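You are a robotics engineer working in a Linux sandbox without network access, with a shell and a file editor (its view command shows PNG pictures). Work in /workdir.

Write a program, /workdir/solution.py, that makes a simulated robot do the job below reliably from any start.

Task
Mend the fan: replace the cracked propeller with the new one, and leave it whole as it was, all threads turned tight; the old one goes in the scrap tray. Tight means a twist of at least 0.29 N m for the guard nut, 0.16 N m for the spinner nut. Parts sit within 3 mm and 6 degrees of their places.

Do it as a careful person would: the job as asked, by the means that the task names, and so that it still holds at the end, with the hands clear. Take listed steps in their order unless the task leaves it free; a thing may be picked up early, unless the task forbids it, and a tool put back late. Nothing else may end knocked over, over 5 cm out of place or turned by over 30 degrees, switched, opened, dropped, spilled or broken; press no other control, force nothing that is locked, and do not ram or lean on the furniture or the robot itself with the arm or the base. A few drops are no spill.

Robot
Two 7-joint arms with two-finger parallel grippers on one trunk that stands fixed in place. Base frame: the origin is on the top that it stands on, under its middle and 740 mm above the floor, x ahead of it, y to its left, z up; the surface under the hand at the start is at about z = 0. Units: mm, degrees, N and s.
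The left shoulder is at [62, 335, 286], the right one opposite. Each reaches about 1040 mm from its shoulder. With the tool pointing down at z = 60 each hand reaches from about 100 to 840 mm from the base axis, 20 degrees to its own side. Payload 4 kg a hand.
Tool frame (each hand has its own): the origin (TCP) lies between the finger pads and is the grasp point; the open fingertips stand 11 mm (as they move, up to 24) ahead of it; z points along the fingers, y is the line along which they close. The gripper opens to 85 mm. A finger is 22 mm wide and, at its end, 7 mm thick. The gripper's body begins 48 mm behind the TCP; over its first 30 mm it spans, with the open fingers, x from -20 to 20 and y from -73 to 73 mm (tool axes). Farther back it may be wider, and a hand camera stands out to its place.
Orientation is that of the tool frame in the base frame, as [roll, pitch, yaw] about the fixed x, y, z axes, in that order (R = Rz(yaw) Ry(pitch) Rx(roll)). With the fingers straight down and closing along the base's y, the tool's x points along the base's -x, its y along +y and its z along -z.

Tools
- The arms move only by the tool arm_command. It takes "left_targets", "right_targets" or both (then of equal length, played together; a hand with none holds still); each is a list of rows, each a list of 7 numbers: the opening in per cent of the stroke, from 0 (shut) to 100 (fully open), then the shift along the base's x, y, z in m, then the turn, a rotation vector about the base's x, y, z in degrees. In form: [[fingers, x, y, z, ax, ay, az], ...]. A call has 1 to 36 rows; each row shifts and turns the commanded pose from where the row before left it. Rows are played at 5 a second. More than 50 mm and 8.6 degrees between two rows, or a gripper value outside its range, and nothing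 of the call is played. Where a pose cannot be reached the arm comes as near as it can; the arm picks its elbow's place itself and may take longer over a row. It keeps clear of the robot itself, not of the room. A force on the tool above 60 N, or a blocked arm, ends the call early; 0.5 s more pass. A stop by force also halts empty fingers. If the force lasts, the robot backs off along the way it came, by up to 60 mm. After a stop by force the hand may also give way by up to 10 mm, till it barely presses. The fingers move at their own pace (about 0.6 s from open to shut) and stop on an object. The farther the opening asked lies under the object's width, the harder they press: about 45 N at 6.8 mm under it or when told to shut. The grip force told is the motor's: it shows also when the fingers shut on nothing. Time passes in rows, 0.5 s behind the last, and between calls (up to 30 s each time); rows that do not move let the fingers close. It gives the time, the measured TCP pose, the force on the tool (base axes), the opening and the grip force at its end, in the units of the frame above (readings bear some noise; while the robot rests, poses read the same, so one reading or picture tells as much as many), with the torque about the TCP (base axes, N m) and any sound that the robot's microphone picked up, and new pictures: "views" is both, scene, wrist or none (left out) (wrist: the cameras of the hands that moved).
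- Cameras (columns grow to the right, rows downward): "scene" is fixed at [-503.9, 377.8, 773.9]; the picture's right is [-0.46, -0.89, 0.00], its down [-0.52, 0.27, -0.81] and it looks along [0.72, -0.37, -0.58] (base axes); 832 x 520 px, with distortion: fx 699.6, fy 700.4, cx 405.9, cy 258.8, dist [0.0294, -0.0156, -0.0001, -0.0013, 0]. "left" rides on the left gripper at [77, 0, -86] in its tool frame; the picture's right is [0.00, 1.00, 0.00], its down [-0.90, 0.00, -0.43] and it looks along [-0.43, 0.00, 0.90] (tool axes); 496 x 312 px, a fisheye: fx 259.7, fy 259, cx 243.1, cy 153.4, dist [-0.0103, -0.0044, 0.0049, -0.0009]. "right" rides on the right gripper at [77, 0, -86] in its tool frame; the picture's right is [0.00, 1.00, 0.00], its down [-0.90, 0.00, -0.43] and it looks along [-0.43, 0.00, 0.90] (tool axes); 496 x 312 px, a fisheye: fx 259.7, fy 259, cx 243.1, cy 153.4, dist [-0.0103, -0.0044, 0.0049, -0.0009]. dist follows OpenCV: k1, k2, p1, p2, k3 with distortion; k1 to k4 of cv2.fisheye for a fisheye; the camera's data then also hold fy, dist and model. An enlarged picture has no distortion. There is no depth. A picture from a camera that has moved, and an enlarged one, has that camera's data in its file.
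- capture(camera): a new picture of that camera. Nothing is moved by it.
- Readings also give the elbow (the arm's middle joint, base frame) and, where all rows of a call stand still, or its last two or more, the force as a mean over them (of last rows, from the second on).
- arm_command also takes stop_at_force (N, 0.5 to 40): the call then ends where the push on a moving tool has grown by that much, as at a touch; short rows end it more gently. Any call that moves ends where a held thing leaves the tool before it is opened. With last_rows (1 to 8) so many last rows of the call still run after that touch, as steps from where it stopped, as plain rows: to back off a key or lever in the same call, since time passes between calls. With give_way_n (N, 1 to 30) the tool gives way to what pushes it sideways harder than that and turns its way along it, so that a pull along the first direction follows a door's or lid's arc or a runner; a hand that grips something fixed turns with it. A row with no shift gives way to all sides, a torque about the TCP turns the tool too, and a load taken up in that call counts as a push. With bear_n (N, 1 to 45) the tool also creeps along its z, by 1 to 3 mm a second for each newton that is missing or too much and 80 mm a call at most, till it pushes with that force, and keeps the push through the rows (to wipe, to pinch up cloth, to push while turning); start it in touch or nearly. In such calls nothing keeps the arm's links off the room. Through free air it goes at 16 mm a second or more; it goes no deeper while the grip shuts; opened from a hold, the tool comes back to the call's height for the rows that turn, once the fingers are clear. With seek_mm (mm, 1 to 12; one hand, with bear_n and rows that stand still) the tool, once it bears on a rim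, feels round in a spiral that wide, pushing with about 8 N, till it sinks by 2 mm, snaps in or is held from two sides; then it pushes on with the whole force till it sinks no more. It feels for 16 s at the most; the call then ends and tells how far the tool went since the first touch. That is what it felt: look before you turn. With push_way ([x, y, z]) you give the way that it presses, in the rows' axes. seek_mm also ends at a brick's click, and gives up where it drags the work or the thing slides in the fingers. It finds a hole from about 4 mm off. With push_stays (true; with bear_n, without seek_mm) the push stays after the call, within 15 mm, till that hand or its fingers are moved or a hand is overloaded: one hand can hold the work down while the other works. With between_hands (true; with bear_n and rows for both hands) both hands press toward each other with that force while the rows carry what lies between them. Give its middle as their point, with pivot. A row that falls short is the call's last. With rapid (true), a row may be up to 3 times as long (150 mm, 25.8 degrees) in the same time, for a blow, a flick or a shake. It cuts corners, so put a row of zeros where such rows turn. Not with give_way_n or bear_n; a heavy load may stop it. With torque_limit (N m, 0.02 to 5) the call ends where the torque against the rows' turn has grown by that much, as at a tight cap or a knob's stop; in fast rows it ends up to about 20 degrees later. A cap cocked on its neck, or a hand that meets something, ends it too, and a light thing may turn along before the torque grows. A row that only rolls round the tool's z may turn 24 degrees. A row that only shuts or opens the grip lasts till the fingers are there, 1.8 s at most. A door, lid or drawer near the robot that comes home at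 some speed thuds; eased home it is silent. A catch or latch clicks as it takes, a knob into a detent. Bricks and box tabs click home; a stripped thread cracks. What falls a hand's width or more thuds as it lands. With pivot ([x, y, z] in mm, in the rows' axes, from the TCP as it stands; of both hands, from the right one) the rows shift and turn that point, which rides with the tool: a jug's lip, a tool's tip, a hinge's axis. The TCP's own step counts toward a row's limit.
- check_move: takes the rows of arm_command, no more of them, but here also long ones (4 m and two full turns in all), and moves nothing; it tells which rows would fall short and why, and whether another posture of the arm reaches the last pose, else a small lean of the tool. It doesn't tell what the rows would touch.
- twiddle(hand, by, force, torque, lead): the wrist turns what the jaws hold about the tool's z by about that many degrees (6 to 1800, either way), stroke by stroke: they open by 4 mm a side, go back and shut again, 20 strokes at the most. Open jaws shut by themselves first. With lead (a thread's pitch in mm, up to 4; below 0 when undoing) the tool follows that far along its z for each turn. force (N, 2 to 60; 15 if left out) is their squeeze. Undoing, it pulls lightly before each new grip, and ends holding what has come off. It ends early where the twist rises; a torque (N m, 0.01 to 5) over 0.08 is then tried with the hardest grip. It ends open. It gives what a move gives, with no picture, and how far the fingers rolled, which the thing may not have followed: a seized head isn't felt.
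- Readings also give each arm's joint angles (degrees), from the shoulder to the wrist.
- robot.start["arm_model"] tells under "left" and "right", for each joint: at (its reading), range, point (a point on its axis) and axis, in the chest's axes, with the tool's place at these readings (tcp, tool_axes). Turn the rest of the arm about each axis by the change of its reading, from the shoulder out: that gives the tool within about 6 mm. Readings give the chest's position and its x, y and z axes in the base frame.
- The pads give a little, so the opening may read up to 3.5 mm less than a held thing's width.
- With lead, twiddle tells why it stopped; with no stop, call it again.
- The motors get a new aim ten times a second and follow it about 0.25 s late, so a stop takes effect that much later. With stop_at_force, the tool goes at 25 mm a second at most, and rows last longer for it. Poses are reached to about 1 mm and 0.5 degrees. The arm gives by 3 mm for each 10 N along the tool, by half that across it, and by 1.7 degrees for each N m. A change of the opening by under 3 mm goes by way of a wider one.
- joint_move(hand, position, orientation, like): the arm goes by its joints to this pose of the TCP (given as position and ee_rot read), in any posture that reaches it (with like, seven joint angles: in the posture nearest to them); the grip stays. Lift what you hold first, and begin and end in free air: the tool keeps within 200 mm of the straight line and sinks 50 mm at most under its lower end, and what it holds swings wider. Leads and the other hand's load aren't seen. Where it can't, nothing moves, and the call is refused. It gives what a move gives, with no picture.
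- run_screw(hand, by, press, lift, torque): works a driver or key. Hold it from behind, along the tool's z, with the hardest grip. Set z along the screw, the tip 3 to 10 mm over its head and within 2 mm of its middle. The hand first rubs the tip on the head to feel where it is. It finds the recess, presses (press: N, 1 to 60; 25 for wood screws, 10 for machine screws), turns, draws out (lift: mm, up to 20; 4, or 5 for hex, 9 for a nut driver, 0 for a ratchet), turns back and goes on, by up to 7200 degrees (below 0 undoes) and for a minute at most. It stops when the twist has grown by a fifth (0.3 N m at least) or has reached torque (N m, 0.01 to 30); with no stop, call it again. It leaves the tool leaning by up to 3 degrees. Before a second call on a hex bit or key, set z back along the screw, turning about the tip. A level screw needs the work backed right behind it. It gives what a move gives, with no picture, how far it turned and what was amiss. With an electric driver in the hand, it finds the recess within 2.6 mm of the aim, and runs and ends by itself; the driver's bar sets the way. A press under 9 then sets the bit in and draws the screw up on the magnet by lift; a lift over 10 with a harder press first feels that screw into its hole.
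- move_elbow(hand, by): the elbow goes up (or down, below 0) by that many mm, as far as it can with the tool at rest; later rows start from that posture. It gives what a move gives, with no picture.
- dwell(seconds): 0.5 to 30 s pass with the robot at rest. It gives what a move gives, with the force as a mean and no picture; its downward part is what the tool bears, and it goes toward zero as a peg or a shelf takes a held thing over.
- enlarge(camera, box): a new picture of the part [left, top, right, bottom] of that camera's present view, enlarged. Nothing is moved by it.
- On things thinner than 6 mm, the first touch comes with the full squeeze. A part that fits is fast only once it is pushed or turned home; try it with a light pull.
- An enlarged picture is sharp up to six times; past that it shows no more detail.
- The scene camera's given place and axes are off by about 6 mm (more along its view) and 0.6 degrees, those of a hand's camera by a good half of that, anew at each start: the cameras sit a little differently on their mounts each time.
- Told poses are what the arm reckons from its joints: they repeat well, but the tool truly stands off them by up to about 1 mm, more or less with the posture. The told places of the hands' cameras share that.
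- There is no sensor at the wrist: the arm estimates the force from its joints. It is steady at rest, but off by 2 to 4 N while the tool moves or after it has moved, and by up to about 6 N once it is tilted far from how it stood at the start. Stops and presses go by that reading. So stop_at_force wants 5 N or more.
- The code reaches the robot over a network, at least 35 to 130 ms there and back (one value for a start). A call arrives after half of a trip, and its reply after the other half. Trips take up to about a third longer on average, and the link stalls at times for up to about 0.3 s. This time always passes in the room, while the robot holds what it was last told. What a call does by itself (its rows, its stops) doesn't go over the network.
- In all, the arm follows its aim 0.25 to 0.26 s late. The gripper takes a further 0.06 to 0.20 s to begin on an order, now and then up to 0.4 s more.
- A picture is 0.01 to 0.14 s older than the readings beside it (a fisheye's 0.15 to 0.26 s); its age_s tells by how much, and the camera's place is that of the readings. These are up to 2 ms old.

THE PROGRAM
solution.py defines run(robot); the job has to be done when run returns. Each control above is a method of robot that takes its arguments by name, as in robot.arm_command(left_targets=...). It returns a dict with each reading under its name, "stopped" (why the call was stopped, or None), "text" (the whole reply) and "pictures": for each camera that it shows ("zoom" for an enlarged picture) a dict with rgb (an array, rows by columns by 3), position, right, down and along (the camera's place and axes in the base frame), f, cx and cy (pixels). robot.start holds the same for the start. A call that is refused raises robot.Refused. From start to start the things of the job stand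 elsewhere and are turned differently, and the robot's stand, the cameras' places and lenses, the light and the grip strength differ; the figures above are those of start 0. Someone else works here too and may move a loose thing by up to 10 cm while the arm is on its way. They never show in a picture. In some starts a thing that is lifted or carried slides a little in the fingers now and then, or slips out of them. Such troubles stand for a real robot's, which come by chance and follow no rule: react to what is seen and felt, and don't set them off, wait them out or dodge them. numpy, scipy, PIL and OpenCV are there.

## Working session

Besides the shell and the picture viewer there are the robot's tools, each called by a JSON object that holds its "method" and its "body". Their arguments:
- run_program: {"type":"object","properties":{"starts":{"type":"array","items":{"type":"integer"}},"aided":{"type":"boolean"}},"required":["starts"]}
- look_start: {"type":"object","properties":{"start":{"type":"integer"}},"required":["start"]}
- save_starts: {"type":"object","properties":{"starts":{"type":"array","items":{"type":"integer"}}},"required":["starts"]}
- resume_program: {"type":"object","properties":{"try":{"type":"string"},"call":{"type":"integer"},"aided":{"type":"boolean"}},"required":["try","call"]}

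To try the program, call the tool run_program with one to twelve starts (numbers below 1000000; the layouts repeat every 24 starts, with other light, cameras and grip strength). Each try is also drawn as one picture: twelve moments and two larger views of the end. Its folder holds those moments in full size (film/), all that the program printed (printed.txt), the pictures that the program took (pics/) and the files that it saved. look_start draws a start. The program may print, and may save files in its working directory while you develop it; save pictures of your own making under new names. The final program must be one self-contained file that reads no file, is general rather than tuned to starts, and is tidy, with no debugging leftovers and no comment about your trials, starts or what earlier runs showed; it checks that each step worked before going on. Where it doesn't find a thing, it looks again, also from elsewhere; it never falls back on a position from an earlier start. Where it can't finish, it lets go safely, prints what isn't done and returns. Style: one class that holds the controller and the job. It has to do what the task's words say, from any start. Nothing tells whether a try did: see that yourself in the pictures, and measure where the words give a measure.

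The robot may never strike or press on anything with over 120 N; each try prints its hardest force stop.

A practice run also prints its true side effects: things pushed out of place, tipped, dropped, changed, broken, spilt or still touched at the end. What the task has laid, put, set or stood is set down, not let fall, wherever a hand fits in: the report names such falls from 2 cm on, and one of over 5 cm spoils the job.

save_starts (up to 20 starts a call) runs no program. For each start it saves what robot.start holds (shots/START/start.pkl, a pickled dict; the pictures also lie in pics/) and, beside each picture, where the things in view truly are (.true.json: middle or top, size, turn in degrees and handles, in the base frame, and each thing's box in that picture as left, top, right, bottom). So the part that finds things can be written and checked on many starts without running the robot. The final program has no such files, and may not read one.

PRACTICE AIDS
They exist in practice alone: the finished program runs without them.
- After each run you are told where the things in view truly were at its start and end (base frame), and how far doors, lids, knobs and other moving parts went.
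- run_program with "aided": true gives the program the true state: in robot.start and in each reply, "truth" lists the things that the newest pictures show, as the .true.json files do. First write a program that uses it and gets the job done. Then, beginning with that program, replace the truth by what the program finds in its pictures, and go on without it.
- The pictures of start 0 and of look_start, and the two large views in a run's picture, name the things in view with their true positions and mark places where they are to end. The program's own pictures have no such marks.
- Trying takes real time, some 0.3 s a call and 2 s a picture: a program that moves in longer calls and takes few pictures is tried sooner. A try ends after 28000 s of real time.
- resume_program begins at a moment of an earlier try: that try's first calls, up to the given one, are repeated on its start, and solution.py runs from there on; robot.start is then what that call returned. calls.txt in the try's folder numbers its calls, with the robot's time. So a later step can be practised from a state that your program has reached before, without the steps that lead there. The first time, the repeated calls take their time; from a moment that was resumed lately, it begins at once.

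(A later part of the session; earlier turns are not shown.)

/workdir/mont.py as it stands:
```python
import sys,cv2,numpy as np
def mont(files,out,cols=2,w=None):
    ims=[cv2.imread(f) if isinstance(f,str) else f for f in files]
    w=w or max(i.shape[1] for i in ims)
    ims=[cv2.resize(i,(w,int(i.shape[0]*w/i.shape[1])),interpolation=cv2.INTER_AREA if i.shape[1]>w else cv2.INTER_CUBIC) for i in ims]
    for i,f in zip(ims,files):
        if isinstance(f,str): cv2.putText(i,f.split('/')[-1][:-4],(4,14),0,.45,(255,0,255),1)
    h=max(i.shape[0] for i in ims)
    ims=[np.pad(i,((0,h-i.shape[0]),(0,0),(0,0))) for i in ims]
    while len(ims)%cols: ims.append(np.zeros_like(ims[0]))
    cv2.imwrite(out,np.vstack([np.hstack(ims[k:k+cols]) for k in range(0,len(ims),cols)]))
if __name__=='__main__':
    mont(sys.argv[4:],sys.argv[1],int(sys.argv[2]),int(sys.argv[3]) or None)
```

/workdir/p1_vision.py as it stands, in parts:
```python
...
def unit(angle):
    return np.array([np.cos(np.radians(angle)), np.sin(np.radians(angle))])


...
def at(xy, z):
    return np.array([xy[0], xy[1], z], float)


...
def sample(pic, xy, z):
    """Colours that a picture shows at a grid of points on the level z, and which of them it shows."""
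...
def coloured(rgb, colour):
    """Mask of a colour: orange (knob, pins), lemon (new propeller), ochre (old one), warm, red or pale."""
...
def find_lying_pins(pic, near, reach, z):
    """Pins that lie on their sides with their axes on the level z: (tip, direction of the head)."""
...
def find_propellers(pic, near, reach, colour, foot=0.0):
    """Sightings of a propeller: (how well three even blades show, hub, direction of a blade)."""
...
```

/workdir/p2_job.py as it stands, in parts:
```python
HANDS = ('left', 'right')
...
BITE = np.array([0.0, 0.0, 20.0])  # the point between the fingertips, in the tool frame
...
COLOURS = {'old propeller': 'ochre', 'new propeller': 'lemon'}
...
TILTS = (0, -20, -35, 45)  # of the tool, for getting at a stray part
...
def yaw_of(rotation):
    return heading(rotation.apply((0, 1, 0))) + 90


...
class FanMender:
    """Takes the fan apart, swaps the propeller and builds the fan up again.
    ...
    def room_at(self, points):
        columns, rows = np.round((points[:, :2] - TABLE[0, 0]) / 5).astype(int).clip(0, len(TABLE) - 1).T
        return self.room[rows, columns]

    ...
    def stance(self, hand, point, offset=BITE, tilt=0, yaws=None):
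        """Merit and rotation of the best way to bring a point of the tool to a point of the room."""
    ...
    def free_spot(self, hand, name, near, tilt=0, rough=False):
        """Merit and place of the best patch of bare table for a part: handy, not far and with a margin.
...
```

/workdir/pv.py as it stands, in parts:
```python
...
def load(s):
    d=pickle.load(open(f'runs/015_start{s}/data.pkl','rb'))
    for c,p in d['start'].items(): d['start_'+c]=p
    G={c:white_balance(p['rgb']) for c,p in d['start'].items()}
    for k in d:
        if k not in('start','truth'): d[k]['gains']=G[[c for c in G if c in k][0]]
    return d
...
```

```bash
cd /workdir && sed -n 760,1069p p2_job.py
```

```text
    # Building it up

    def tighten(self, name):
        """Turns a nut on till its twist reaches the torque."""
        hand, (lead, torque) = self.main, THREADS[name]
        if not self.load[hand]:
            self.take_hold(name, hand)
        rotation = self.aim[hand][1]
        for _ in range(12):
            if 'torque asked' in self.twiddle(hand, name, by=360, lead=lead, torque=torque):
                self.move(hand, at(self.axis[hand], 185), step=15)
                self.tight.add(name)
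                return
            self.swing(hand, at(self.axis[hand], self.pose(hand)[0][2]), rotation)
        raise RuntimeError(f'the {name} does not come tight')

    def dome_stance(self, hand, foot):
        """The tool's rotation that brings the lugs of the held dome over the holes, each over its own if it can."""
        load, held, rotation = self.load[hand], self.foot(hand), self.pose(hand)[1]
        lugs = find_lugs(self.look(hand), held[:2], held[2] + 4)
        if lugs is None:
            raise RuntimeError('the lugs of the dome do not show')
        load.turn += wrap(lugs - yaw_of(rotation) - load.turn, 90)
        options = [(*self.stance(hand, foot, load.foot, load.tilt, [self.lugs[hand] - load.turn + quarter]), quarter)
                   for quarter in (0, 90, 180, 270)]
        return max(options, key=lambda option: option[0] + 25 * (option[2] == 0))[1]

    def put_on(self, name):
        """Takes a part from the table to its place in the fan."""
        size = part(name)
        if name in PINS:
            xy, rotation, tilt = self.pin_stance(name)
            hand = self.pick_up(name, at(xy, size.seat), [self.main], [tilt])
        else:
            hand = self.pick_up(name, at(self.fan, size.seat))
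            load, xy = self.load[hand], self.seats.get((hand, name), self.axis[hand])
            rotation = (self.dome_stance(hand, at(xy, size.seat)) if name == 'dome' else
                        self.stance(hand, at(xy, size.seat), load.foot, load.tilt)[1])
        self.fit(hand, at(xy, size.seat), rotation)
        self.built.append(name)
        if name in THREADS and hand == self.main:
            del self.where[name]
            self.tighten(name)
        else:
            self.let_go(hand)
            del self.where[name]

    def inspect(self):
        """Looks the finished fan and the tray over."""
        hand = self.main
        self.gap[hand] = 85
        self.fly(hand, at(self.fan, 330), down(heading(self.fan - BASE[hand])))
        if find_knob(self.look(hand), self.axis[hand], 4) is None:
            raise RuntimeError('the dome does not show in its place')
        self.scrapped, self.inspected = False, True

    # Parts that have slipped or been moved

    def marks(self, pic, name, near, reach, z):
        """Points on the level z at which a picture may show the middle of a part, however it lies."""
        if name in COLOURS:
            found = [xy for _, xy, _ in find_propellers(pic, near, reach, COLOURS[name], z - 13)]
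        elif name == 'washer':
            found = find_bores(pic, near, reach, z, 'pale')
        else:
            found = find_lumps(pic, near, reach, z, part(name).width, 'red' if name == 'spinner nut' else 'orange')
        return [at(xy, z) for xy in found]

    def in_tray(self, point):
        offset = point[:2] - self.where['tray']
        return all(abs(offset @ unit(self.turn['tray'] + side)) < TRAY_SIDE / 2 + 5 for side in (0, 90))

    def may_be(self, name, point):
        """Whether a thing seen at a point can be the part, rather than its like or something else."""
        others = [xy for other, xy in self.where.items()
                  if other not in (name, 'tray', *self.astray) and kind(other) == kind(name) and point[2] < 40]
        if name in PINS and point[2] > 105:
            others += [self.pin_place(pin) for pin in PINS if pin in self.built]
        lid = 128 if 'dome' in self.built else 118
        covered = self.built and norm(point[:2] - self.fan) < 90 and 50 < point[2] < lid
        blades = name in PINS and any(norm(point[:2] - self.where[other]) < 78 for other in COLOURS if other in self.where)
        if name == 'spinner nut' and self.in_tray(point):
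            return False
        highest = 11 if blades else 220 if self.room_at(point[None])[0] > 0 else part(name).bite + 8
        return -12 < point[2] < highest and not covered and nearest(others, point[:2], part(name).radius) is None

    def locate(self, name):
        """Looks for a part from two sides at a time: the hand that saw it and its middle, or None."""
        size = part(name)
        for hand, xy, poses in self.lookouts(self.where[name]):
            pics, rays = [], [[], []]
            for pose, seen in zip(poses, rays):
                if self.look_out(hand, pose):
                    pics.append(self.look(hand, at(xy, 40), 110 + size.radius))
                    seen += [(pics[-1]['position'], mark) for level in (0, 100)
                             for mark in self.marks(pics[-1], name, xy, 170, level + size.bite)]
                if not seen:
                    break
            crossings = [crossing(pair) for pair in product(*rays)]
            for point, miss in sorted(crossings, key=lambda crossed: crossed[1]):
                if miss < 1 + size.radius / 25 and self.may_be(name, point):
                    closer = [(pic['position'], mark) for pic in pics
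                              for mark in self.marks(pic, name, point[:2], 5 + size.radius / 8, point[2])[:1]]
                    if len(closer) == 2 and self.may_be(name, crossing(closer)[0]):
                        return hand, crossing(closer)[0]
        return None

    def look_down(self, hand, point):
        """A close picture of a point, from straight above if the hand can get there."""
        merit, rotation = self.stance(hand, at(point, 300), CAMERA, 12)
        if merit > -8:
            self.look_out(hand, (at(point, 420) - rotation.apply(CAMERA), rotation))
        return self.look(hand, point, 45)

    def grasp_for(self, name, point, yaws, tilts, turn=0):
        """The best way to get at a stray part with the tool at one of the tilts, the first if it can.

        A turn is added to the tilt for setting it down; that brings up its side towards the hand's camera.
        """
        best = SimpleNamespace(merit=-np.inf, liking=-np.inf)
        for hand, tilt in product(HANDS, tilts):
            aim, last = at(point, point[2] if point[2] > 25 else 10 + abs(tilt) / 10), np.clip(tilt + turn, -42, 52)
            merit, rotation = self.stance(hand, aim, BITE, tilt, yaws)
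            far = norm(point[:2] - BASE[hand])
            liking = merit - abs(tilt - tilts[0]) / 2 - far / 40
            if liking > best.liking and far < 640 and self.free_spot(hand, name, point[:2], last, True)[1] is not None:
                best = SimpleNamespace(merit=merit, liking=liking, hand=hand, aim=aim, rotation=rotation,
                                       tilt=tilt, last=last)
        return best

    def fetch(self, name, point, ways):
        """Takes a part as it lies, in the first of the ways that leaves room, and sets it down in the open."""
        size = part(name)
        grasp = max((self.grasp_for(name, point, *way) for way in ways), key=lambda grasp: min(grasp.merit, -8))
        if grasp.merit < CRAMPED:
            raise RuntimeError(f'no hand can reach the {name}')
        hand, way, doubt = grasp.hand, grasp.rotation.apply(UP), 12 + size.radius / 3
        back = 35 + doubt + min(2 * abs(grasp.tilt), 50)
        start = grasp.aim - (BITE[2] + back) * way
        self.gap[hand] = 1.25 * size.gap
        self.rise(hand)
        self.fly(hand, start, grasp.rotation)
        try:
            self.settle(hand, start, grasp.rotation)
            short = self.advance(hand, way, back + min(doubt, 22))
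            if short > doubt + 30:
                raise RuntimeError(f'the hand met something on its way to the {name}')
            if short > 1:
                self.move(hand, self.aim[hand][0] - 1.5 * way)
            bite = self.pose(hand)[0] + BITE[2] * way
            downwards = (grasp.rotation * down(0, grasp.last).inv()).apply(-UP)
            self.close_on(hand, name, bite + min(size.bite, bite[2]) * downwards, 0, grasp.last)
        finally:
            self.move(hand, start, step=10)
        self.put_down(hand)
        self.setbacks[self.doing] += 1  # so that a part that will not stand up is given up in the end

    def take_by_shank(self, name, hand, tip, head, side):
        """Picks up a lying pin with its head towards the hand's camera (side 1) or away from it (-1)."""
        offset, rotation = LYING_PIN * (side, 1, 1), down(head + 90 - 90 * side)
        self.gap[hand] = PARTS['pin'].gap
        self.fly(hand, at(tip, 70) - rotation.apply(offset), rotation)
        found = find_lying_pins(self.look(hand, at(tip + 14 * unit(head), 6), 50), tip, 15, 5)
        if not found:
            raise RuntimeError(f'the {name} does not lie where it did')
        tip, rotation = at(found[0][0], 0), down(found[0][1] + 90 - 90 * side)
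        position = tip - rotation.apply(offset)
        self.settle(hand, position + 22 * UP, rotation)
        short = self.lower(hand, position[2])
        raised = (short + 1) * UP * (short > 2)
        self.settle(hand, position + raised, rotation)
        self.close_on(hand, name, tip + raised, SHANK_WIDTH)
        self.lift(hand, 15)

    def stand_up(self, name, giver, side):
        """Passes a pin that is held by its shank to the other hand, which takes its head and stands it up."""
        taker = OTHER[giver]
        along, across = (np.array([0, sign * SIDE[giver], -1]) / np.sqrt(2) for sign in (1, -1))
        offered, taking = frame(-side * along, across), frame((1, 0, 0), along)
        position = MEETING - offered.apply(LYING_PIN * (side, 1, 1) - PIN_RADIUS * UP)
        self.fly(giver, position, offered)
        self.settle(giver, position, offered)
        tip = MEETING + at(self.axis[taker] - self.axis[giver], 0)
        position = tip - PARTS['pin'].bite * along - taking.apply(BITE)
        self.gap[taker] = 34
        self.swing(taker, position - 70 * along, taking)
        try:
            self.settle(taker, position - 20 * along, taking)
            self.move(taker, self.aim[taker][0] + 20 * along, step=10)
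            self.close_on(taker, name, tip, PARTS['pin'].width)
        except RuntimeError:
            self.move(taker, position - 70 * along)
            raise
        self.let_go(giver)
        if self.width(taker) > PARTS['pin'].width + 1.4:  # it lay on its tip, and its head has jammed at that slant
            self.load[taker].roll = 17 * SIDE[giver]
            self.load[taker].foot[1] = 6 * SIDE[giver]
        self.astray.discard(name)
        self.put_down(taker)
        self.bias.pop((taker, name), None)

    def recover(self, name):
        """Finds a stray part and takes it one step nearer to standing upright in the open.

        Where the exact way has already failed, the part is moved roughly to some other place.
        """
        size, sighting = part(name), self.locate(name)
        if sighting is None:
            if name in ('washer', 'spinner nut'):
                self.buried.add(name)
            self.setbacks[self.doing] += 1  # the whole table has been searched, which counts double
            raise RuntimeError(f'the {name} is not in sight')
        hand, point = sighting
        pic, level, doubt = self.look_down(hand, point), point[2] - size.bite, 4.5 + size.radius / 4
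        upright = self.sightings(pic, name, point[:2], doubt + 3, level)
        cap = find_cap(pic, point[:2], point[2]) if name == 'spinner nut' else None
        if name == 'spinner nut' and (cap is not None or find_bores(pic, point[:2], 10, point[2] + 8, 'red')):
            upright = []
        xy = upright[0] if upright else point[:2]
        point, fresh = at(xy, point[2]), norm(xy - self.last_found.get(name, (0, 0))) > 5
        self.where[name] = self.last_found[name] = xy
        self.buried.discard(name)
        seat = self.pin_place(name) if name in PINS else self.fan
        if fresh and norm(xy - seat) < 4 + size.radius / 10 and abs(level - size.seat - 2) < doubt:
            return self.take_off(name)
        if fresh and upright and abs(level) < doubt:
            return self.astray.remove(name)
        if norm(xy - self.where['tray']) < 250:
            self.where['tray'] = self.search('tray', self.where['tray'])
        self.bare &= ~self.near(xy, 25)
        aside = (0, 25, -25, 90)[self.setbacks[self.doing] % 4] + np.array([0, 180])
        tipped = name != 'washer' and point[2] < 25 and (not upright or level < -doubt)
        ways = [(None, (60, 50), -98), (None, (-42, -35), 94)] * bool(tipped)
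        lying = find_lying_pins(pic, xy, 30, point[2] - 3) if name in PINS else []
        if lying:
            tip, head = lying[0]
            merit, giver, side = max(
                (self.stance(hand, at(tip, 0), LYING_PIN, yaws=[head + 90 - 90 * side])[0], hand, side)
                for hand in HANDS for side in (1, -1))
            if fresh and merit > -10 and point[2] < 16:
                self.take_by_shank(name, giver, tip, head, side)
                return self.stand_up(name, giver, side)
            point, ways = at(tip + 20 * unit(head), point[2]), [(head + aside, TILTS), (head + aside + 90, TILTS)]
        elif cap is not None:
            ways = [([cap + 180], (45, 60, 20, 0), -80), ([cap], (-42, -20, 0), 80), (cap + aside, TILTS)]
        elif size.radius > 50:
            outwards, ways = heading(xy - self.fan), []
            if name == 'dome' and 75 < point[2] < 128 and norm(xy - self.fan) < 230:  # it leans on the fan
                lean = np.interp(point[2], (60, 88, 108), (0, 20, 42))
                tilts = np.array([lean, lean / 2, 0])
                ways = [([outwards + 180], tilts, -lean), ([outwards], -tilts, lean)]
            ways.append((outwards + aside, TILTS))
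        return self.fetch(name, point, [*ways, (None, TILTS)])

    # The job

    def next_step(self):
        """Title and method of what has to be done next, or None."""
        if self.fan is None:
            return 'find the fan', self.survey
        for hand in HANDS:
            if hand not in self.axis:
                return f'gauge the {hand} hand', partial(self.gauge, hand)
            if self.load[hand]:
                return f'set the {self.load[hand].name} down', partial(self.put_down, hand)
        if not {'tray', 'new propeller'} <= {*self.where, *self.built}:
            return 'find the tray and the new propeller', self.find_loose_things
        for name in sorted(self.astray - self.buried if self.built else self.astray):
            return f'recover the {name}', partial(self.recover, name)
        if self.astray or self.built != WHOLE_FAN[:len(self.built)]:
            return f'take the {self.built[-1]} off', partial(self.take_off, self.built[-1])
        if not self.scrapped:
            return 'scrap the old propeller', self.scrap
        for name in THREADS:
            if name not in self.tight and name in ('guard nut', *self.built):
                return f'tighten the {name}', partial(self.tighten, name)
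        if self.built != WHOLE_FAN:
            name = WHOLE_FAN[len(self.built)]
            return f'put the {name} on', partial(self.put_on, name)
        return None if self.inspected else ('look the fan over', self.inspect)

    def attempt(self, title, step):
        self.doing = title
        try:
            step()
        except (RuntimeError, self.robot.Refused) as setback:
            print(f'{title}: {setback}')
            self.setbacks[title] += 1

    def run(self):
        for _ in range(MOST_STEPS):
            step = self.next_step()
            if step is None or self.setbacks[step[0]] >= TRIES:
                break
            self.attempt(*step)
        step = self.next_step()
        for hand in HANDS:
            for means in (self.put_down, self.abandon):
                if self.load[hand]:
                    self.attempt('let go', partial(means, hand))
            self.attempt('clear the hands', partial(self.rest, hand))
        if step is None:
            print('The fan is mended.')
        else:
            missing = ', '.join(name for name in WHOLE_FAN if name not in self.built) or 'nothing'
            print(f'Not done: {step[0]} and what follows. Not on the fan: {missing}.')


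def run(robot):
    FanMender(robot).run()
```

```bash
cd /workdir && ls runs | tail -12; ls runs/030_15 | head -40; cat sm.sh ctx.sh lg.sh; cat t17.py
```

```text
029_start22
029_start4
029_start6
029_start7
030_start11
030_start12
030_start13
030_start15
030_start16
030_start17
030_start21
030_start9
#!/bin/bash
# sm.sh run [from] : step summary
python3 - "$@" <<'P'
import sys,glob,re
L=open(sorted(glob.glob(f'runs/{sys.argv[1]}*'))[0]+'/log.txt').read().split('\n')
frm=int(sys.argv[2]) if len(sys.argv)>2 else 28; to=int(sys.argv[3]) if len(sys.argv)>3 else 9999
n=0;truth='';name=''
K={'nut':'spinner','pin':'rim pin','dome':'domed','washer':'thrust','old':'cracked','new':'new pro'}
for l in L:
    m=re.match(r'(\d+) ',l)
    if m: n=int(m.group(1))
    if l.startswith('      *'): truth=l[8:]
    if not frm<=n<=to: continue
    if l.startswith('====='): name=next((v for k,v in K.items() if k in l),''); print(re.sub(r' wall \d+ t [\d.]+','',l[3:]))
    elif l.startswith('   located'): print(l.replace('array',''),'| true',[t[8:] for t in truth.split(' | ') if t.startswith(name) and ', 111]' not in t])
    elif l.startswith(('!!!','###','   put','Trace','  File')) or 'Error' in l: print(l[:150])
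    elif 'close_on>grip' in l and ' w ' in l:
        if 'fetch' in l or 'shank' in l or 'stand_up' in l: print('   ',n,re.sub(r' F \[.*?\]','',l.split(' ',3)[3]).replace('close_on>','')[:170])
    elif 'would meet' in l or 'out of reach' in l or 'REFUSED' in l or 'left the tool' in l: print('   ',n,re.sub(r' F \[.*?\]','',l.split(' ',3)[3]).replace('hand out of reach, approached as far as the arm can','')[:290])
P
#!/bin/bash
# ctx.sh run regex before after
grep -v '^      \*' $(ls -d runs/$1* | head -1)/log.txt | grep -m${5:-1} -B$3 -A$4 -E "$2" | sed -E 's/(logged|_run_code)>//g; s/arm_com //; s/STOP stopped in row ([0-9]+) \([a-z]+ hand\): the force on the tool changed by as much as was asked[^[]*/TOUCH\1 /; s/stop_at_force/saf/; s/, /,/g; s/[a-z_]+>[a-z_]+>([a-z_]+>[a-z_]+)/\1/; s/ q \[[^]]*\]//' | cut -c1-${W:-230}
#!/bin/bash
# lg.sh run 'from' 'to' : compact log
sed -n "/$2/,/${3:-NOTHINGHERE}/p" $(ls -d runs/$1* | head -1)/log.txt | sed -E 's/(logged|_run_code)>//g; s/arm_com //; s/STOP stopped in row ([0-9]+) \([a-z]+ hand\): the force on the tool changed by as much as was asked[^[]*/TOUCH\1 /; s/stop_at_force/saf/; s/, /,/g; s/[a-z_]+>[a-z_]+>([a-z_]+>[a-z_]+)/\1/' | if [ -z "$T" ]; then grep -v '^      \*'; else cat; fi | cut -c1-${W:-200}
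import pickle,glob,time
exec(open('p1_vision.py').read()+open('p2_job.py').read())
np.set_printoptions(precision=0,suppress=True,linewidth=200)
for d in sorted(glob.glob('runs/02[68]*')):
    f=sorted(glob.glob(f'{d}/state*.pkl'))[4]
    m=FanMender.__new__(FanMender); m.__dict__.update(pickle.load(open(f,'rb')))
    m.map_table()
    out=[]
    for k in range(1,5):
        xy,r,t=m.pin_stance(f'pin {k}'); out.append((t,round(m.clearance(at(xy,117)-r.apply(BITE),r))))
    spots=[m.free_spot(h,'dome',m.fan) for h in HANDS]
    L=list(m.lookouts(m.fan+100))
    P=np.array([p[0] for h,xy,ps in L for p in ps])
    m.built=[]
    xy=m.where['new propeller']; h,t=m.choose('new propeller',[at(xy,0),at(m.fan,94)]); me,r=m.stance(h,at(xy,21.5),BITE,t)
    print(d[5:],m.fan,*m.bounds,out,[(round(s[0]) if s[1] is not None else None) for s in spots],len(L),P.min(0)[:2],P.max(0)[:2],'prop',h,t,round(me))ls: cannot access 'runs/030_15': No such file or directory
```

```bash
cd /workdir && ./ctx.sh 030_15 'no hand can reach' 12 1 | cut -c1-260 | head -40
```

```text
ls: cannot access 'runs/030_15*': No such file or directory
grep: /log.txt: No such file or directory
```

```bash
cd /workdir && ./ctx.sh 030_start15 'no hand can reach' 8 1 | cut -c1-260 | head -30; ./ctx.sh 030_start16 'no hand can reach' 8 1 | cut -c1-260 | head -30; ls runs/030_start15/state* | tail -12 | xargs -n1 basename | tr '\n' ' '; ls runs/030_start16/state* | tail -12 | xargs -n1 basename | tr '\n' ' '
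```

```text
57 t=109.2 l look_out>fly  p [252.1,-64.6,329.5] r [179.7,-5.8,-154.2] F [-0.3,3.4,1.4] w 85.2  
58 enlarge left look>look pic 17
59 t=113.7 l look_out>fly  p [279.8,-17.0,329.7] r [179.9,-5.6,-12.9] F [-1.9,0.5,0.6] w 85.2  
60 enlarge left look>look pic 18
   located pin 4 ('left',array([ 310.16,-165.58,  15.46]))
61 t=114.9 l fly>move  p [280.1,-16.8,340.8] r [179.8,-5.6,-13.0] F [-1.2,1.0,-0.3] w 85.2  
62 t=116.5 l look_out>fly  p [262.6,-135.1,319.7] r [180.0,-11.6,-33.5] F [-1.8,3.7,0.8] w 85.2  
63 enlarge left look>look pic 19
!!!!! no hand can reach the pin 4
===== recover the pin 4 wall 20451 t 116.5 call 63
244 t=425.5 r rise>move  p [227.8,217.6,323.8] r [-179.9,-12.1,44.8] F [-0.5,2.7,1.6] w 85.3  
245 t=429.5 r look_out>fly  p [231.0,221.6,330.0] r [-180.0,-6.3,163.2] F [-0.1,2.6,2.0] w 85.3  
246 enlarge right look>look pic 36
247 t=433.1 r look_out>fly  p [286.4,126.0,329.5] r [180.0,-6.2,63.6] F [-1.5,3.2,3.0] w 85.3  
248 enlarge right look>look pic 37
   located pin 2 ('right',array([265.84,222.9 ,  8.7 ]))
249 t=435.8 r look_out>fly  p [209.2,214.0,319.8] r [179.8,-11.9,9.6] F [-0.6,1.7,2.4] w 85.3  
250 enlarge right look>look pic 38
!!!!! no hand can reach the pin 2
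===== recover the pin 2 wall 20803 t 435.8 call 250
state0028.pkl state0042.pkl state0063.pkl state0073.pkl state0082.pkl state0093.pkl state0102.pkl state0111.pkl state0120.pkl state0131.pkl state0140.pkl state0149.pkl state0230.pkl state0243.pkl state0250.pkl state0261.pkl state0270.pkl state0279.pkl state0288.pkl state0297.pkl state0306.pkl state0315.pkl state0324.pkl state0327.pkl 
```

```bash
cd /workdir && cat > t20.py <<'E'
import pickle,glob,sys
exec(open('p1_vision.py').read()+open('p2_job.py').read())
np.set_printoptions(precision=0,suppress=True,linewidth=200)
for d,st,pt,n in (('030_start15','state0063',(310,-168,8),19),('030_start16','state0250',(264,220,8),38)):
    m=FanMender.__new__(FanMender); m.__dict__.update(pickle.load(open(f'runs/{d}/{st}.pkl','rb')))
    pt=np.array(pt,float)
    pic=pickle.load(open(f'runs/{d}/look{n:03d}.pkl','rb')); pic['rgb']=cv2.imread(f'runs/{d}/look{n:03d}.png')[...,::-1]
    ly=find_lying_pins(pic,pt[:2],30,5); print(d,m.fan,ly,'room',m.room_at(pt[None]),m.where)
    for h in HANDS:
        for t in TILTS:
            me,r=m.stance(h,at(pt,10),BITE,t); print('  ',h,t,round(me) if r is not None else None, round(yaw_of(r)) if r is not None else None, m.free_spot(h,'pin 1',pt[:2],t,True)[1])
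    img=np.dstack([np.clip(m.room*3,0,255),m.bare*120,m.bare*0]).astype(np.uint8)
    c=lambda xy:tuple(int(v) for v in (np.array(xy[:2])+1000)/5)
    cv2.circle(img,c(m.fan),22,(255,255,255),1); cv2.circle(img,c(pt),2,(0,0,255),-1)
    cv2.imwrite(f'v/{d}.png',cv2.resize(img[100:300,150:350],None,fx=3,fy=3,interpolation=0))
E
python3 t20.py; python3 mont.py m.png 4 400 v/030_start15.png runs/030_start15/look018.png v/030_start16.png runs/030_start16/look037.png
```

```text
030_start15 [ 160. -149.] [(array([ 304., -189.]), 76.40956282899225)] room [15.] {'tray': array([ 284., -435.]), 'new propeller': array([  86., -532.]), 'pin 4': array([ 310., -166.])}
   left 0 -123 -63 [325. 345.]
   left -20 -121 237 [325. 345.]
   left -35 -141 222 [325. 345.]
   left 45 -173 237 [325. 345.]
   right 0 -123 33 [160. 135.]
   right -20 -122 108 [160. 135.]
   right -35 -110 93 [160. 135.]
   right 45 -95 -72 [120. 140.]
030_start16 [160. 149.] [(array([259., 204.]), 69.06490076782215)] room [43.] {'tray': array([ 218., -101.]), 'new propeller': array([   0., -166.]), 'pin 4': array([334.,  61.]), 'pin 3': array([395.,   5.]), 'pin 2': array([266., 223.])}
   left 0 None None [225. 545.]
   left -20 -116 62 [225. 545.]
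   left -35 -81 77 [225. 545.]
   left 45 -78 257 [465. -80.]
   right 0 -85 55 [465. -80.]
   right -20 -119 115 [465. -80.]
   right -35 -95 -50 [465. -80.]
   right 45 -89 130 [465. -80.]
```

View /workdir/m.png

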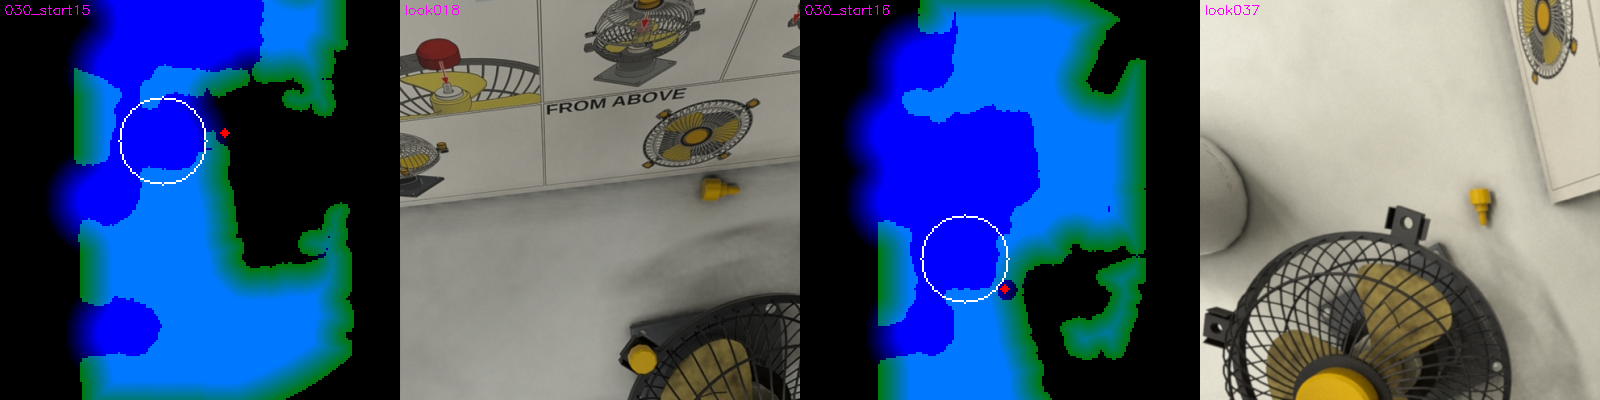

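```bash
cd /workdir && for d in runs/030* runs/029* runs/028*; do n=$(grep -c -E 'new pro [^|]* t1[67][0-9]|new pro [^|]* t180' $d/log.txt); m=$(grep -c -E 'cracked [^|]* t1[67][0-9]|cracked [^|]* t180' $d/log.txt); echo -n "$d $n $m; "; done; echo; grep -B1 -E 'new pro [^|]* t180' runs/030_start11/log.txt | grep -E 'enlarge|capture' | head -20
```

```text
runs/030_start11 0 0; runs/030_start12 0 0; runs/030_start13 3 19; runs/030_start15 0 0; runs/030_start16 0 0; runs/030_start17 0 0; runs/030_start21 0 0; runs/030_start9 0 0; runs/029_start10 0 0; runs/029_start13 0 0; runs/029_start16 0 0; runs/029_start21 0 0; runs/029_start22 0 0; runs/029_start4 0 0; runs/029_start6 0 0; runs/029_start7 0 0; runs/028_start1 0 0; runs/028_start10 0 0; runs/028_start13 0 0; runs/028_start16 0 0; runs/028_start21 0 0; runs/028_start4 0 0; runs/028_start6 0 0; runs/028_start7 0 0; 
```

```bash
cd /workdir && grep -B1 -E '(new pro|cracked) [^|]* t180' runs/030_start13/log.txt | grep -E 'enlarge|capture' | cut -c1-110; grep -E 'pick_up>find_closely' runs/030_start13/log.txt | cut -c1-100 | tail -5; grep -E 'new pro [^|]* t180' runs/030_start13/log.txt | cut -c1-200
```

```text
182 enlarge right locate>locate>look>look pic 26
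184 enlarge right locate>locate>look>look pic 27
186 enlarge right recover>look_down>look>look pic 28
189 enlarge right scrap>search>look>look pic 29
191 enlarge right scrap>search>look>look pic 30
205 enlarge left pick_up>find_closely>look>look pic 31
207 enlarge left pick_up>find_closely>look>look pic 32
235 enlarge right locate>locate>look>look pic 33
237 enlarge right locate>locate>look>look pic 34
239 enlarge right recover>look_down>look>look pic 35
242 enlarge right recover>search>look>look pic 36
261 enlarge right locate>locate>look>look pic 37
263 enlarge right locate>locate>look>look pic 38
265 enlarge right recover>look_down>look>look pic 39
268 enlarge right pick_up>find_closely>look>look pic 40
270 enlarge right pick_up>find_closely>look>look pic 41
282 enlarge right locate>locate>look>look pic 42
284 enlarge right locate>locate>look>look pic 43
286 enlarge right recover>look_down>look>look pic 44
205 enlarge left pick_up>find_closely>look>look pic 31
207 enlarge left pick_up>find_closely>look>look pic 32
268 enlarge right pick_up>find_closely>look>look pic 40
270 enlarge right pick_up>find_closely>look>look pic 41
      * new pro [382, -511, 13] 66 t180 | thrust  [470, -160, 3] -31 t0 | domed w [209, 186, 33] -77 t0 | spinner [370, -198, 9] -126 t0 | rim pin [345, -150, 14] -44 t0 | rim pin [410, -165, 14] -9 t
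      * new pro [382, -511, 13] 66 t180 | thrust  [470, -160, 3] -31 t0 | domed w [209, 186, 33] -77 t0 | spinner [370, -198, 9] -126 t0 | rim pin [345, -150, 14] -44 t0 | rim pin [410, -165, 14] -9 t
      * new pro [382, -511, 13] 66 t180 | domed w [209, 186, 33] -77 t0 | spinner [370, -198, 9] -126 t0 | rim pin [345, -150, 14] -44 t0 | rim pin [410, -165, 14] -9 t0 | rim pin [208, 55, 14] 134 t0
```

```bash
cd /workdir && R=runs/030_start13; python3 mont.py m.png 4 400 $R/look028.png $R/look032.png $R/look039.png $R/look044.png
```

```text
(no output)
```

View /workdir/m.png

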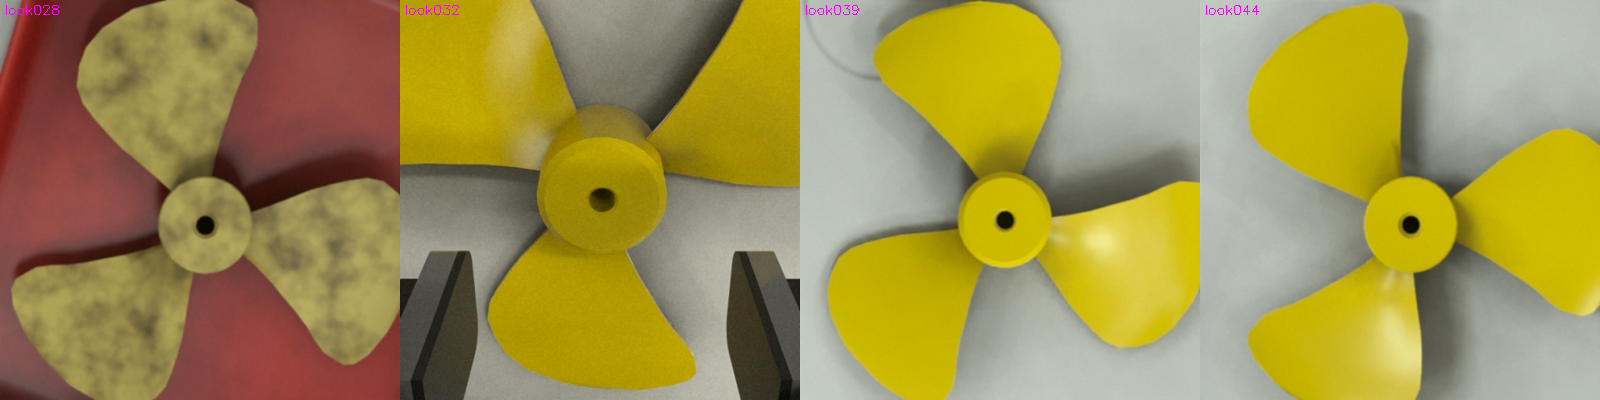

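```bash
cd /workdir && cp p2_job.py p2_v5a.py && cp p1_vision.py p1_v5a.py && cat ed.py && cat > t21.py <<'E'
import pickle,glob,sys,re
exec(open('p1_vision.py').read()+open('p2_job.py').read())
def sweep(pic,hub,z,colour):
    bearings=np.arange(0,360,2.)
    xy=hub+unit(bearings).T[:,None]*np.array([*range(26,40,2),*range(62,76,2)])[:,None]
    rgb,seen=sample(pic,xy,z)
    waves=np.exp(3j*np.radians(bearings))@coloured(rgb,colour)
    return np.degrees(np.angle(waves[7:].sum()/waves[:7].sum()))/3, seen.mean(), abs(waves[7:].sum())/7/180, np.degrees(np.angle(waves/waves[0])).round()/3
np.set_printoptions(precision=0,suppress=True,linewidth=200)
R='runs/030_start13'
for n,name in ((26,'old'),(27,'old'),(28,'old'),(30,'old'),(33,'new'),(34,'new'),(35,'new'),(37,'new'),(38,'new'),(39,'new'),(42,'new'),(43,'new'),(44,'new')):
    pic=pickle.load(open(f'{R}/look{n:03d}.pkl','rb')); pic['rgb']=cv2.imread(f'{R}/look{n:03d}.png')[...,::-1]
    col=COLOURS[name+' propeller']
    f=find_propellers(pic,pic['point'][:2],170,col)
    if f: s=sweep(pic,f[0][1],13,col); print(n,name,round(f[0][0],2),'%.1f %.2f %.2f'%s[:3],s[3])
E
python3 t21.py; ls runs/030_start13/state02[5-9]*; sed -n '/^279 /,$p' runs/030_start13/log.txt | grep -v '^      \*' | cut -c1-150 | head -20
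```

```text
def ed(f,*pairs):
    s=open(f).read()
    for a,b in zip(pairs[::2],pairs[1::2]):
        assert s.count(a)==1,(s.count(a),a)
        s=s.replace(a,b)
    open(f,'w').write(s)
def between(f,a,b,new):
    s=open(f).read();i=s.index(a);j=s.index(b,i+1)
    open(f,'w').write(s[:i]+new+s[j:])
26 old 1.05 -6.3 1.00 0.30 [-0. -0. -0. -0. -0. -0. -1. -5. -5. -6. -6. -7. -8. -9.]
27 old 1.04 -6.1 1.00 0.30 [-0. -0. -0. -0. -0. -1. -1. -5. -6. -6. -7. -7. -8. -9.]
28 old 1.02 -7.3 0.91 0.28 [ -0.   0.   0.   0.   0.  -0.  -0.  -4.  -5.  -6.  -7.  -9. -12. -13.]
30 old 1.05 -5.9 1.00 0.30 [-0. -0.  0. -0. -1. -1. -1. -5. -5. -6. -6. -7. -8. -9.]
33 new 0.87 13.1 1.00 0.29 [ 0. -1. -1.  0.  2.  3.  4. 13. 13. 14. 15. 15. 15. 15.]
34 new 0.93 7.6 0.93 0.27 [-0. -2. -3. -4. -4. -4. -3.  4.  5.  5.  4.  4.  5.  4.]
35 new 0.86 0.9 0.91 0.21 [-0. -3. -4. -1. -1. -1. -1. -2. -1. -1. -1. -1. -0.  2.]
37 new 0.96 8.3 1.00 0.25 [ -0.   0.   0.   0.   1.   1.   2.   8.   7.   8.   9.  10.  13. -60.]
38 new 1.03 8.4 1.00 0.25 [-0.  0.  0.  1.  1.  1.  1.  6.  7.  7.  9. 11. 13. 18.]
39 new 1.02 7.8 0.91 0.24 [ -0.  -0.  -1.  -1.  -1.  -0.  -0.   6.   7.   8.   8.   7.  11. -60.]
42 new 1.04 -6.5 1.00 0.29 [-0. -0. -0. -0. -1. -1. -1. -6. -6. -6. -6. -8. -9. -8.]
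43 new 0.82 -6.3 0.86 0.19 [ -0.  -1.  -2.  -2.  -2.  -3.  -3.  -6.  -7.  -7.  -8.  -9. -10.  -9.]
44 new 0.96 -8.4 0.91 0.22 [ -0.   0.   0.  -1.  -2.  -3.  -3.  -5.  -8.  -8. -10. -13. -17. -17.]
runs/030_start13/state0258.pkl
runs/030_start13/state0265.pkl
runs/030_start13/state0280.pkl
runs/030_start13/state0286.pkl
279 t=667.7 arm_com r logged>put_on>fit>fly  p [339.2, -330.8, 331.5] r [-179.8, -0.5, -33.6] F [-1.2, -0.9, -0.7] w 0.0 q [1, -4, 1, 106, 0, 78, -33]
      + held [132.6 127.5 319.2] tilt 180 at [382.0, -511.0, 13.0]
280 t=669.1 arm_com r fit>fly>check_load>grip  p [339.2, -330.8, 331.5] r [-179.8, -0.5, -33.6] F [-0.9, -0.7, -0.7] w 48.3 q [1, -4, 1, 106, 0, 78, -
!!!!! the new propeller slipped from the fingers
===== recover the new propeller wall 21061 t 669.1 call 280
281 t=672.2 arm_com r locate>locate>look_out>fly  p [339.8, -330.9, 330.2] r [-180.0, -5.9, 44.8] F [-0.2, -0.1, -0.5] w 85.0 q [6, -7, 10, 109, -3, 7
282 enlarge right locate>locate>look>look pic 42
283 t=674.3 arm_com r locate>locate>look_out>fly  p [450.6, -330.8, 329.7] r [179.9, -5.7, 0.0] F [-1.4, 0.3, 0.1] w 85.0 q [7, 7, 8, 95, -1, 72, 2]  
284 enlarge right locate>locate>look>look pic 43
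   located new propeller ('right', array([ 383.47, -515.97,   25.45]))
285 t=677.1 arm_com r recover>look_down>look_out>fly  p [333.3, -544.8, 320.2] r [179.9, -12.0, 30.2] F [-1.5, 0.2, 0.5] w 85.0 q [-21, 3, 30, 103, -1
286 enlarge right recover>look_down>look>look pic 44
===== clear the hands wall 21072 t 677.1 call 286
===== clear the hands wall 21072 t 677.1 call 286
287 t=678.1 arm_com r logged>rest>rise>move  p [333.7, -544.1, 323.6] r [179.8, -11.9, 30.2] F [-1.3, 0.5, -0.2] w 85.0 q [-20, 3, 30, 102, -14, 74, 8
288 t=680.9 arm_com r _run_code>logged>rest>swing  p [302.5, -470.0, 431.3] r [-180.0, 0.1, -30.0] F [-0.5, 0.1, 0.9] w 85.0 q [-13, -5, 15, 88, 1, 96
```

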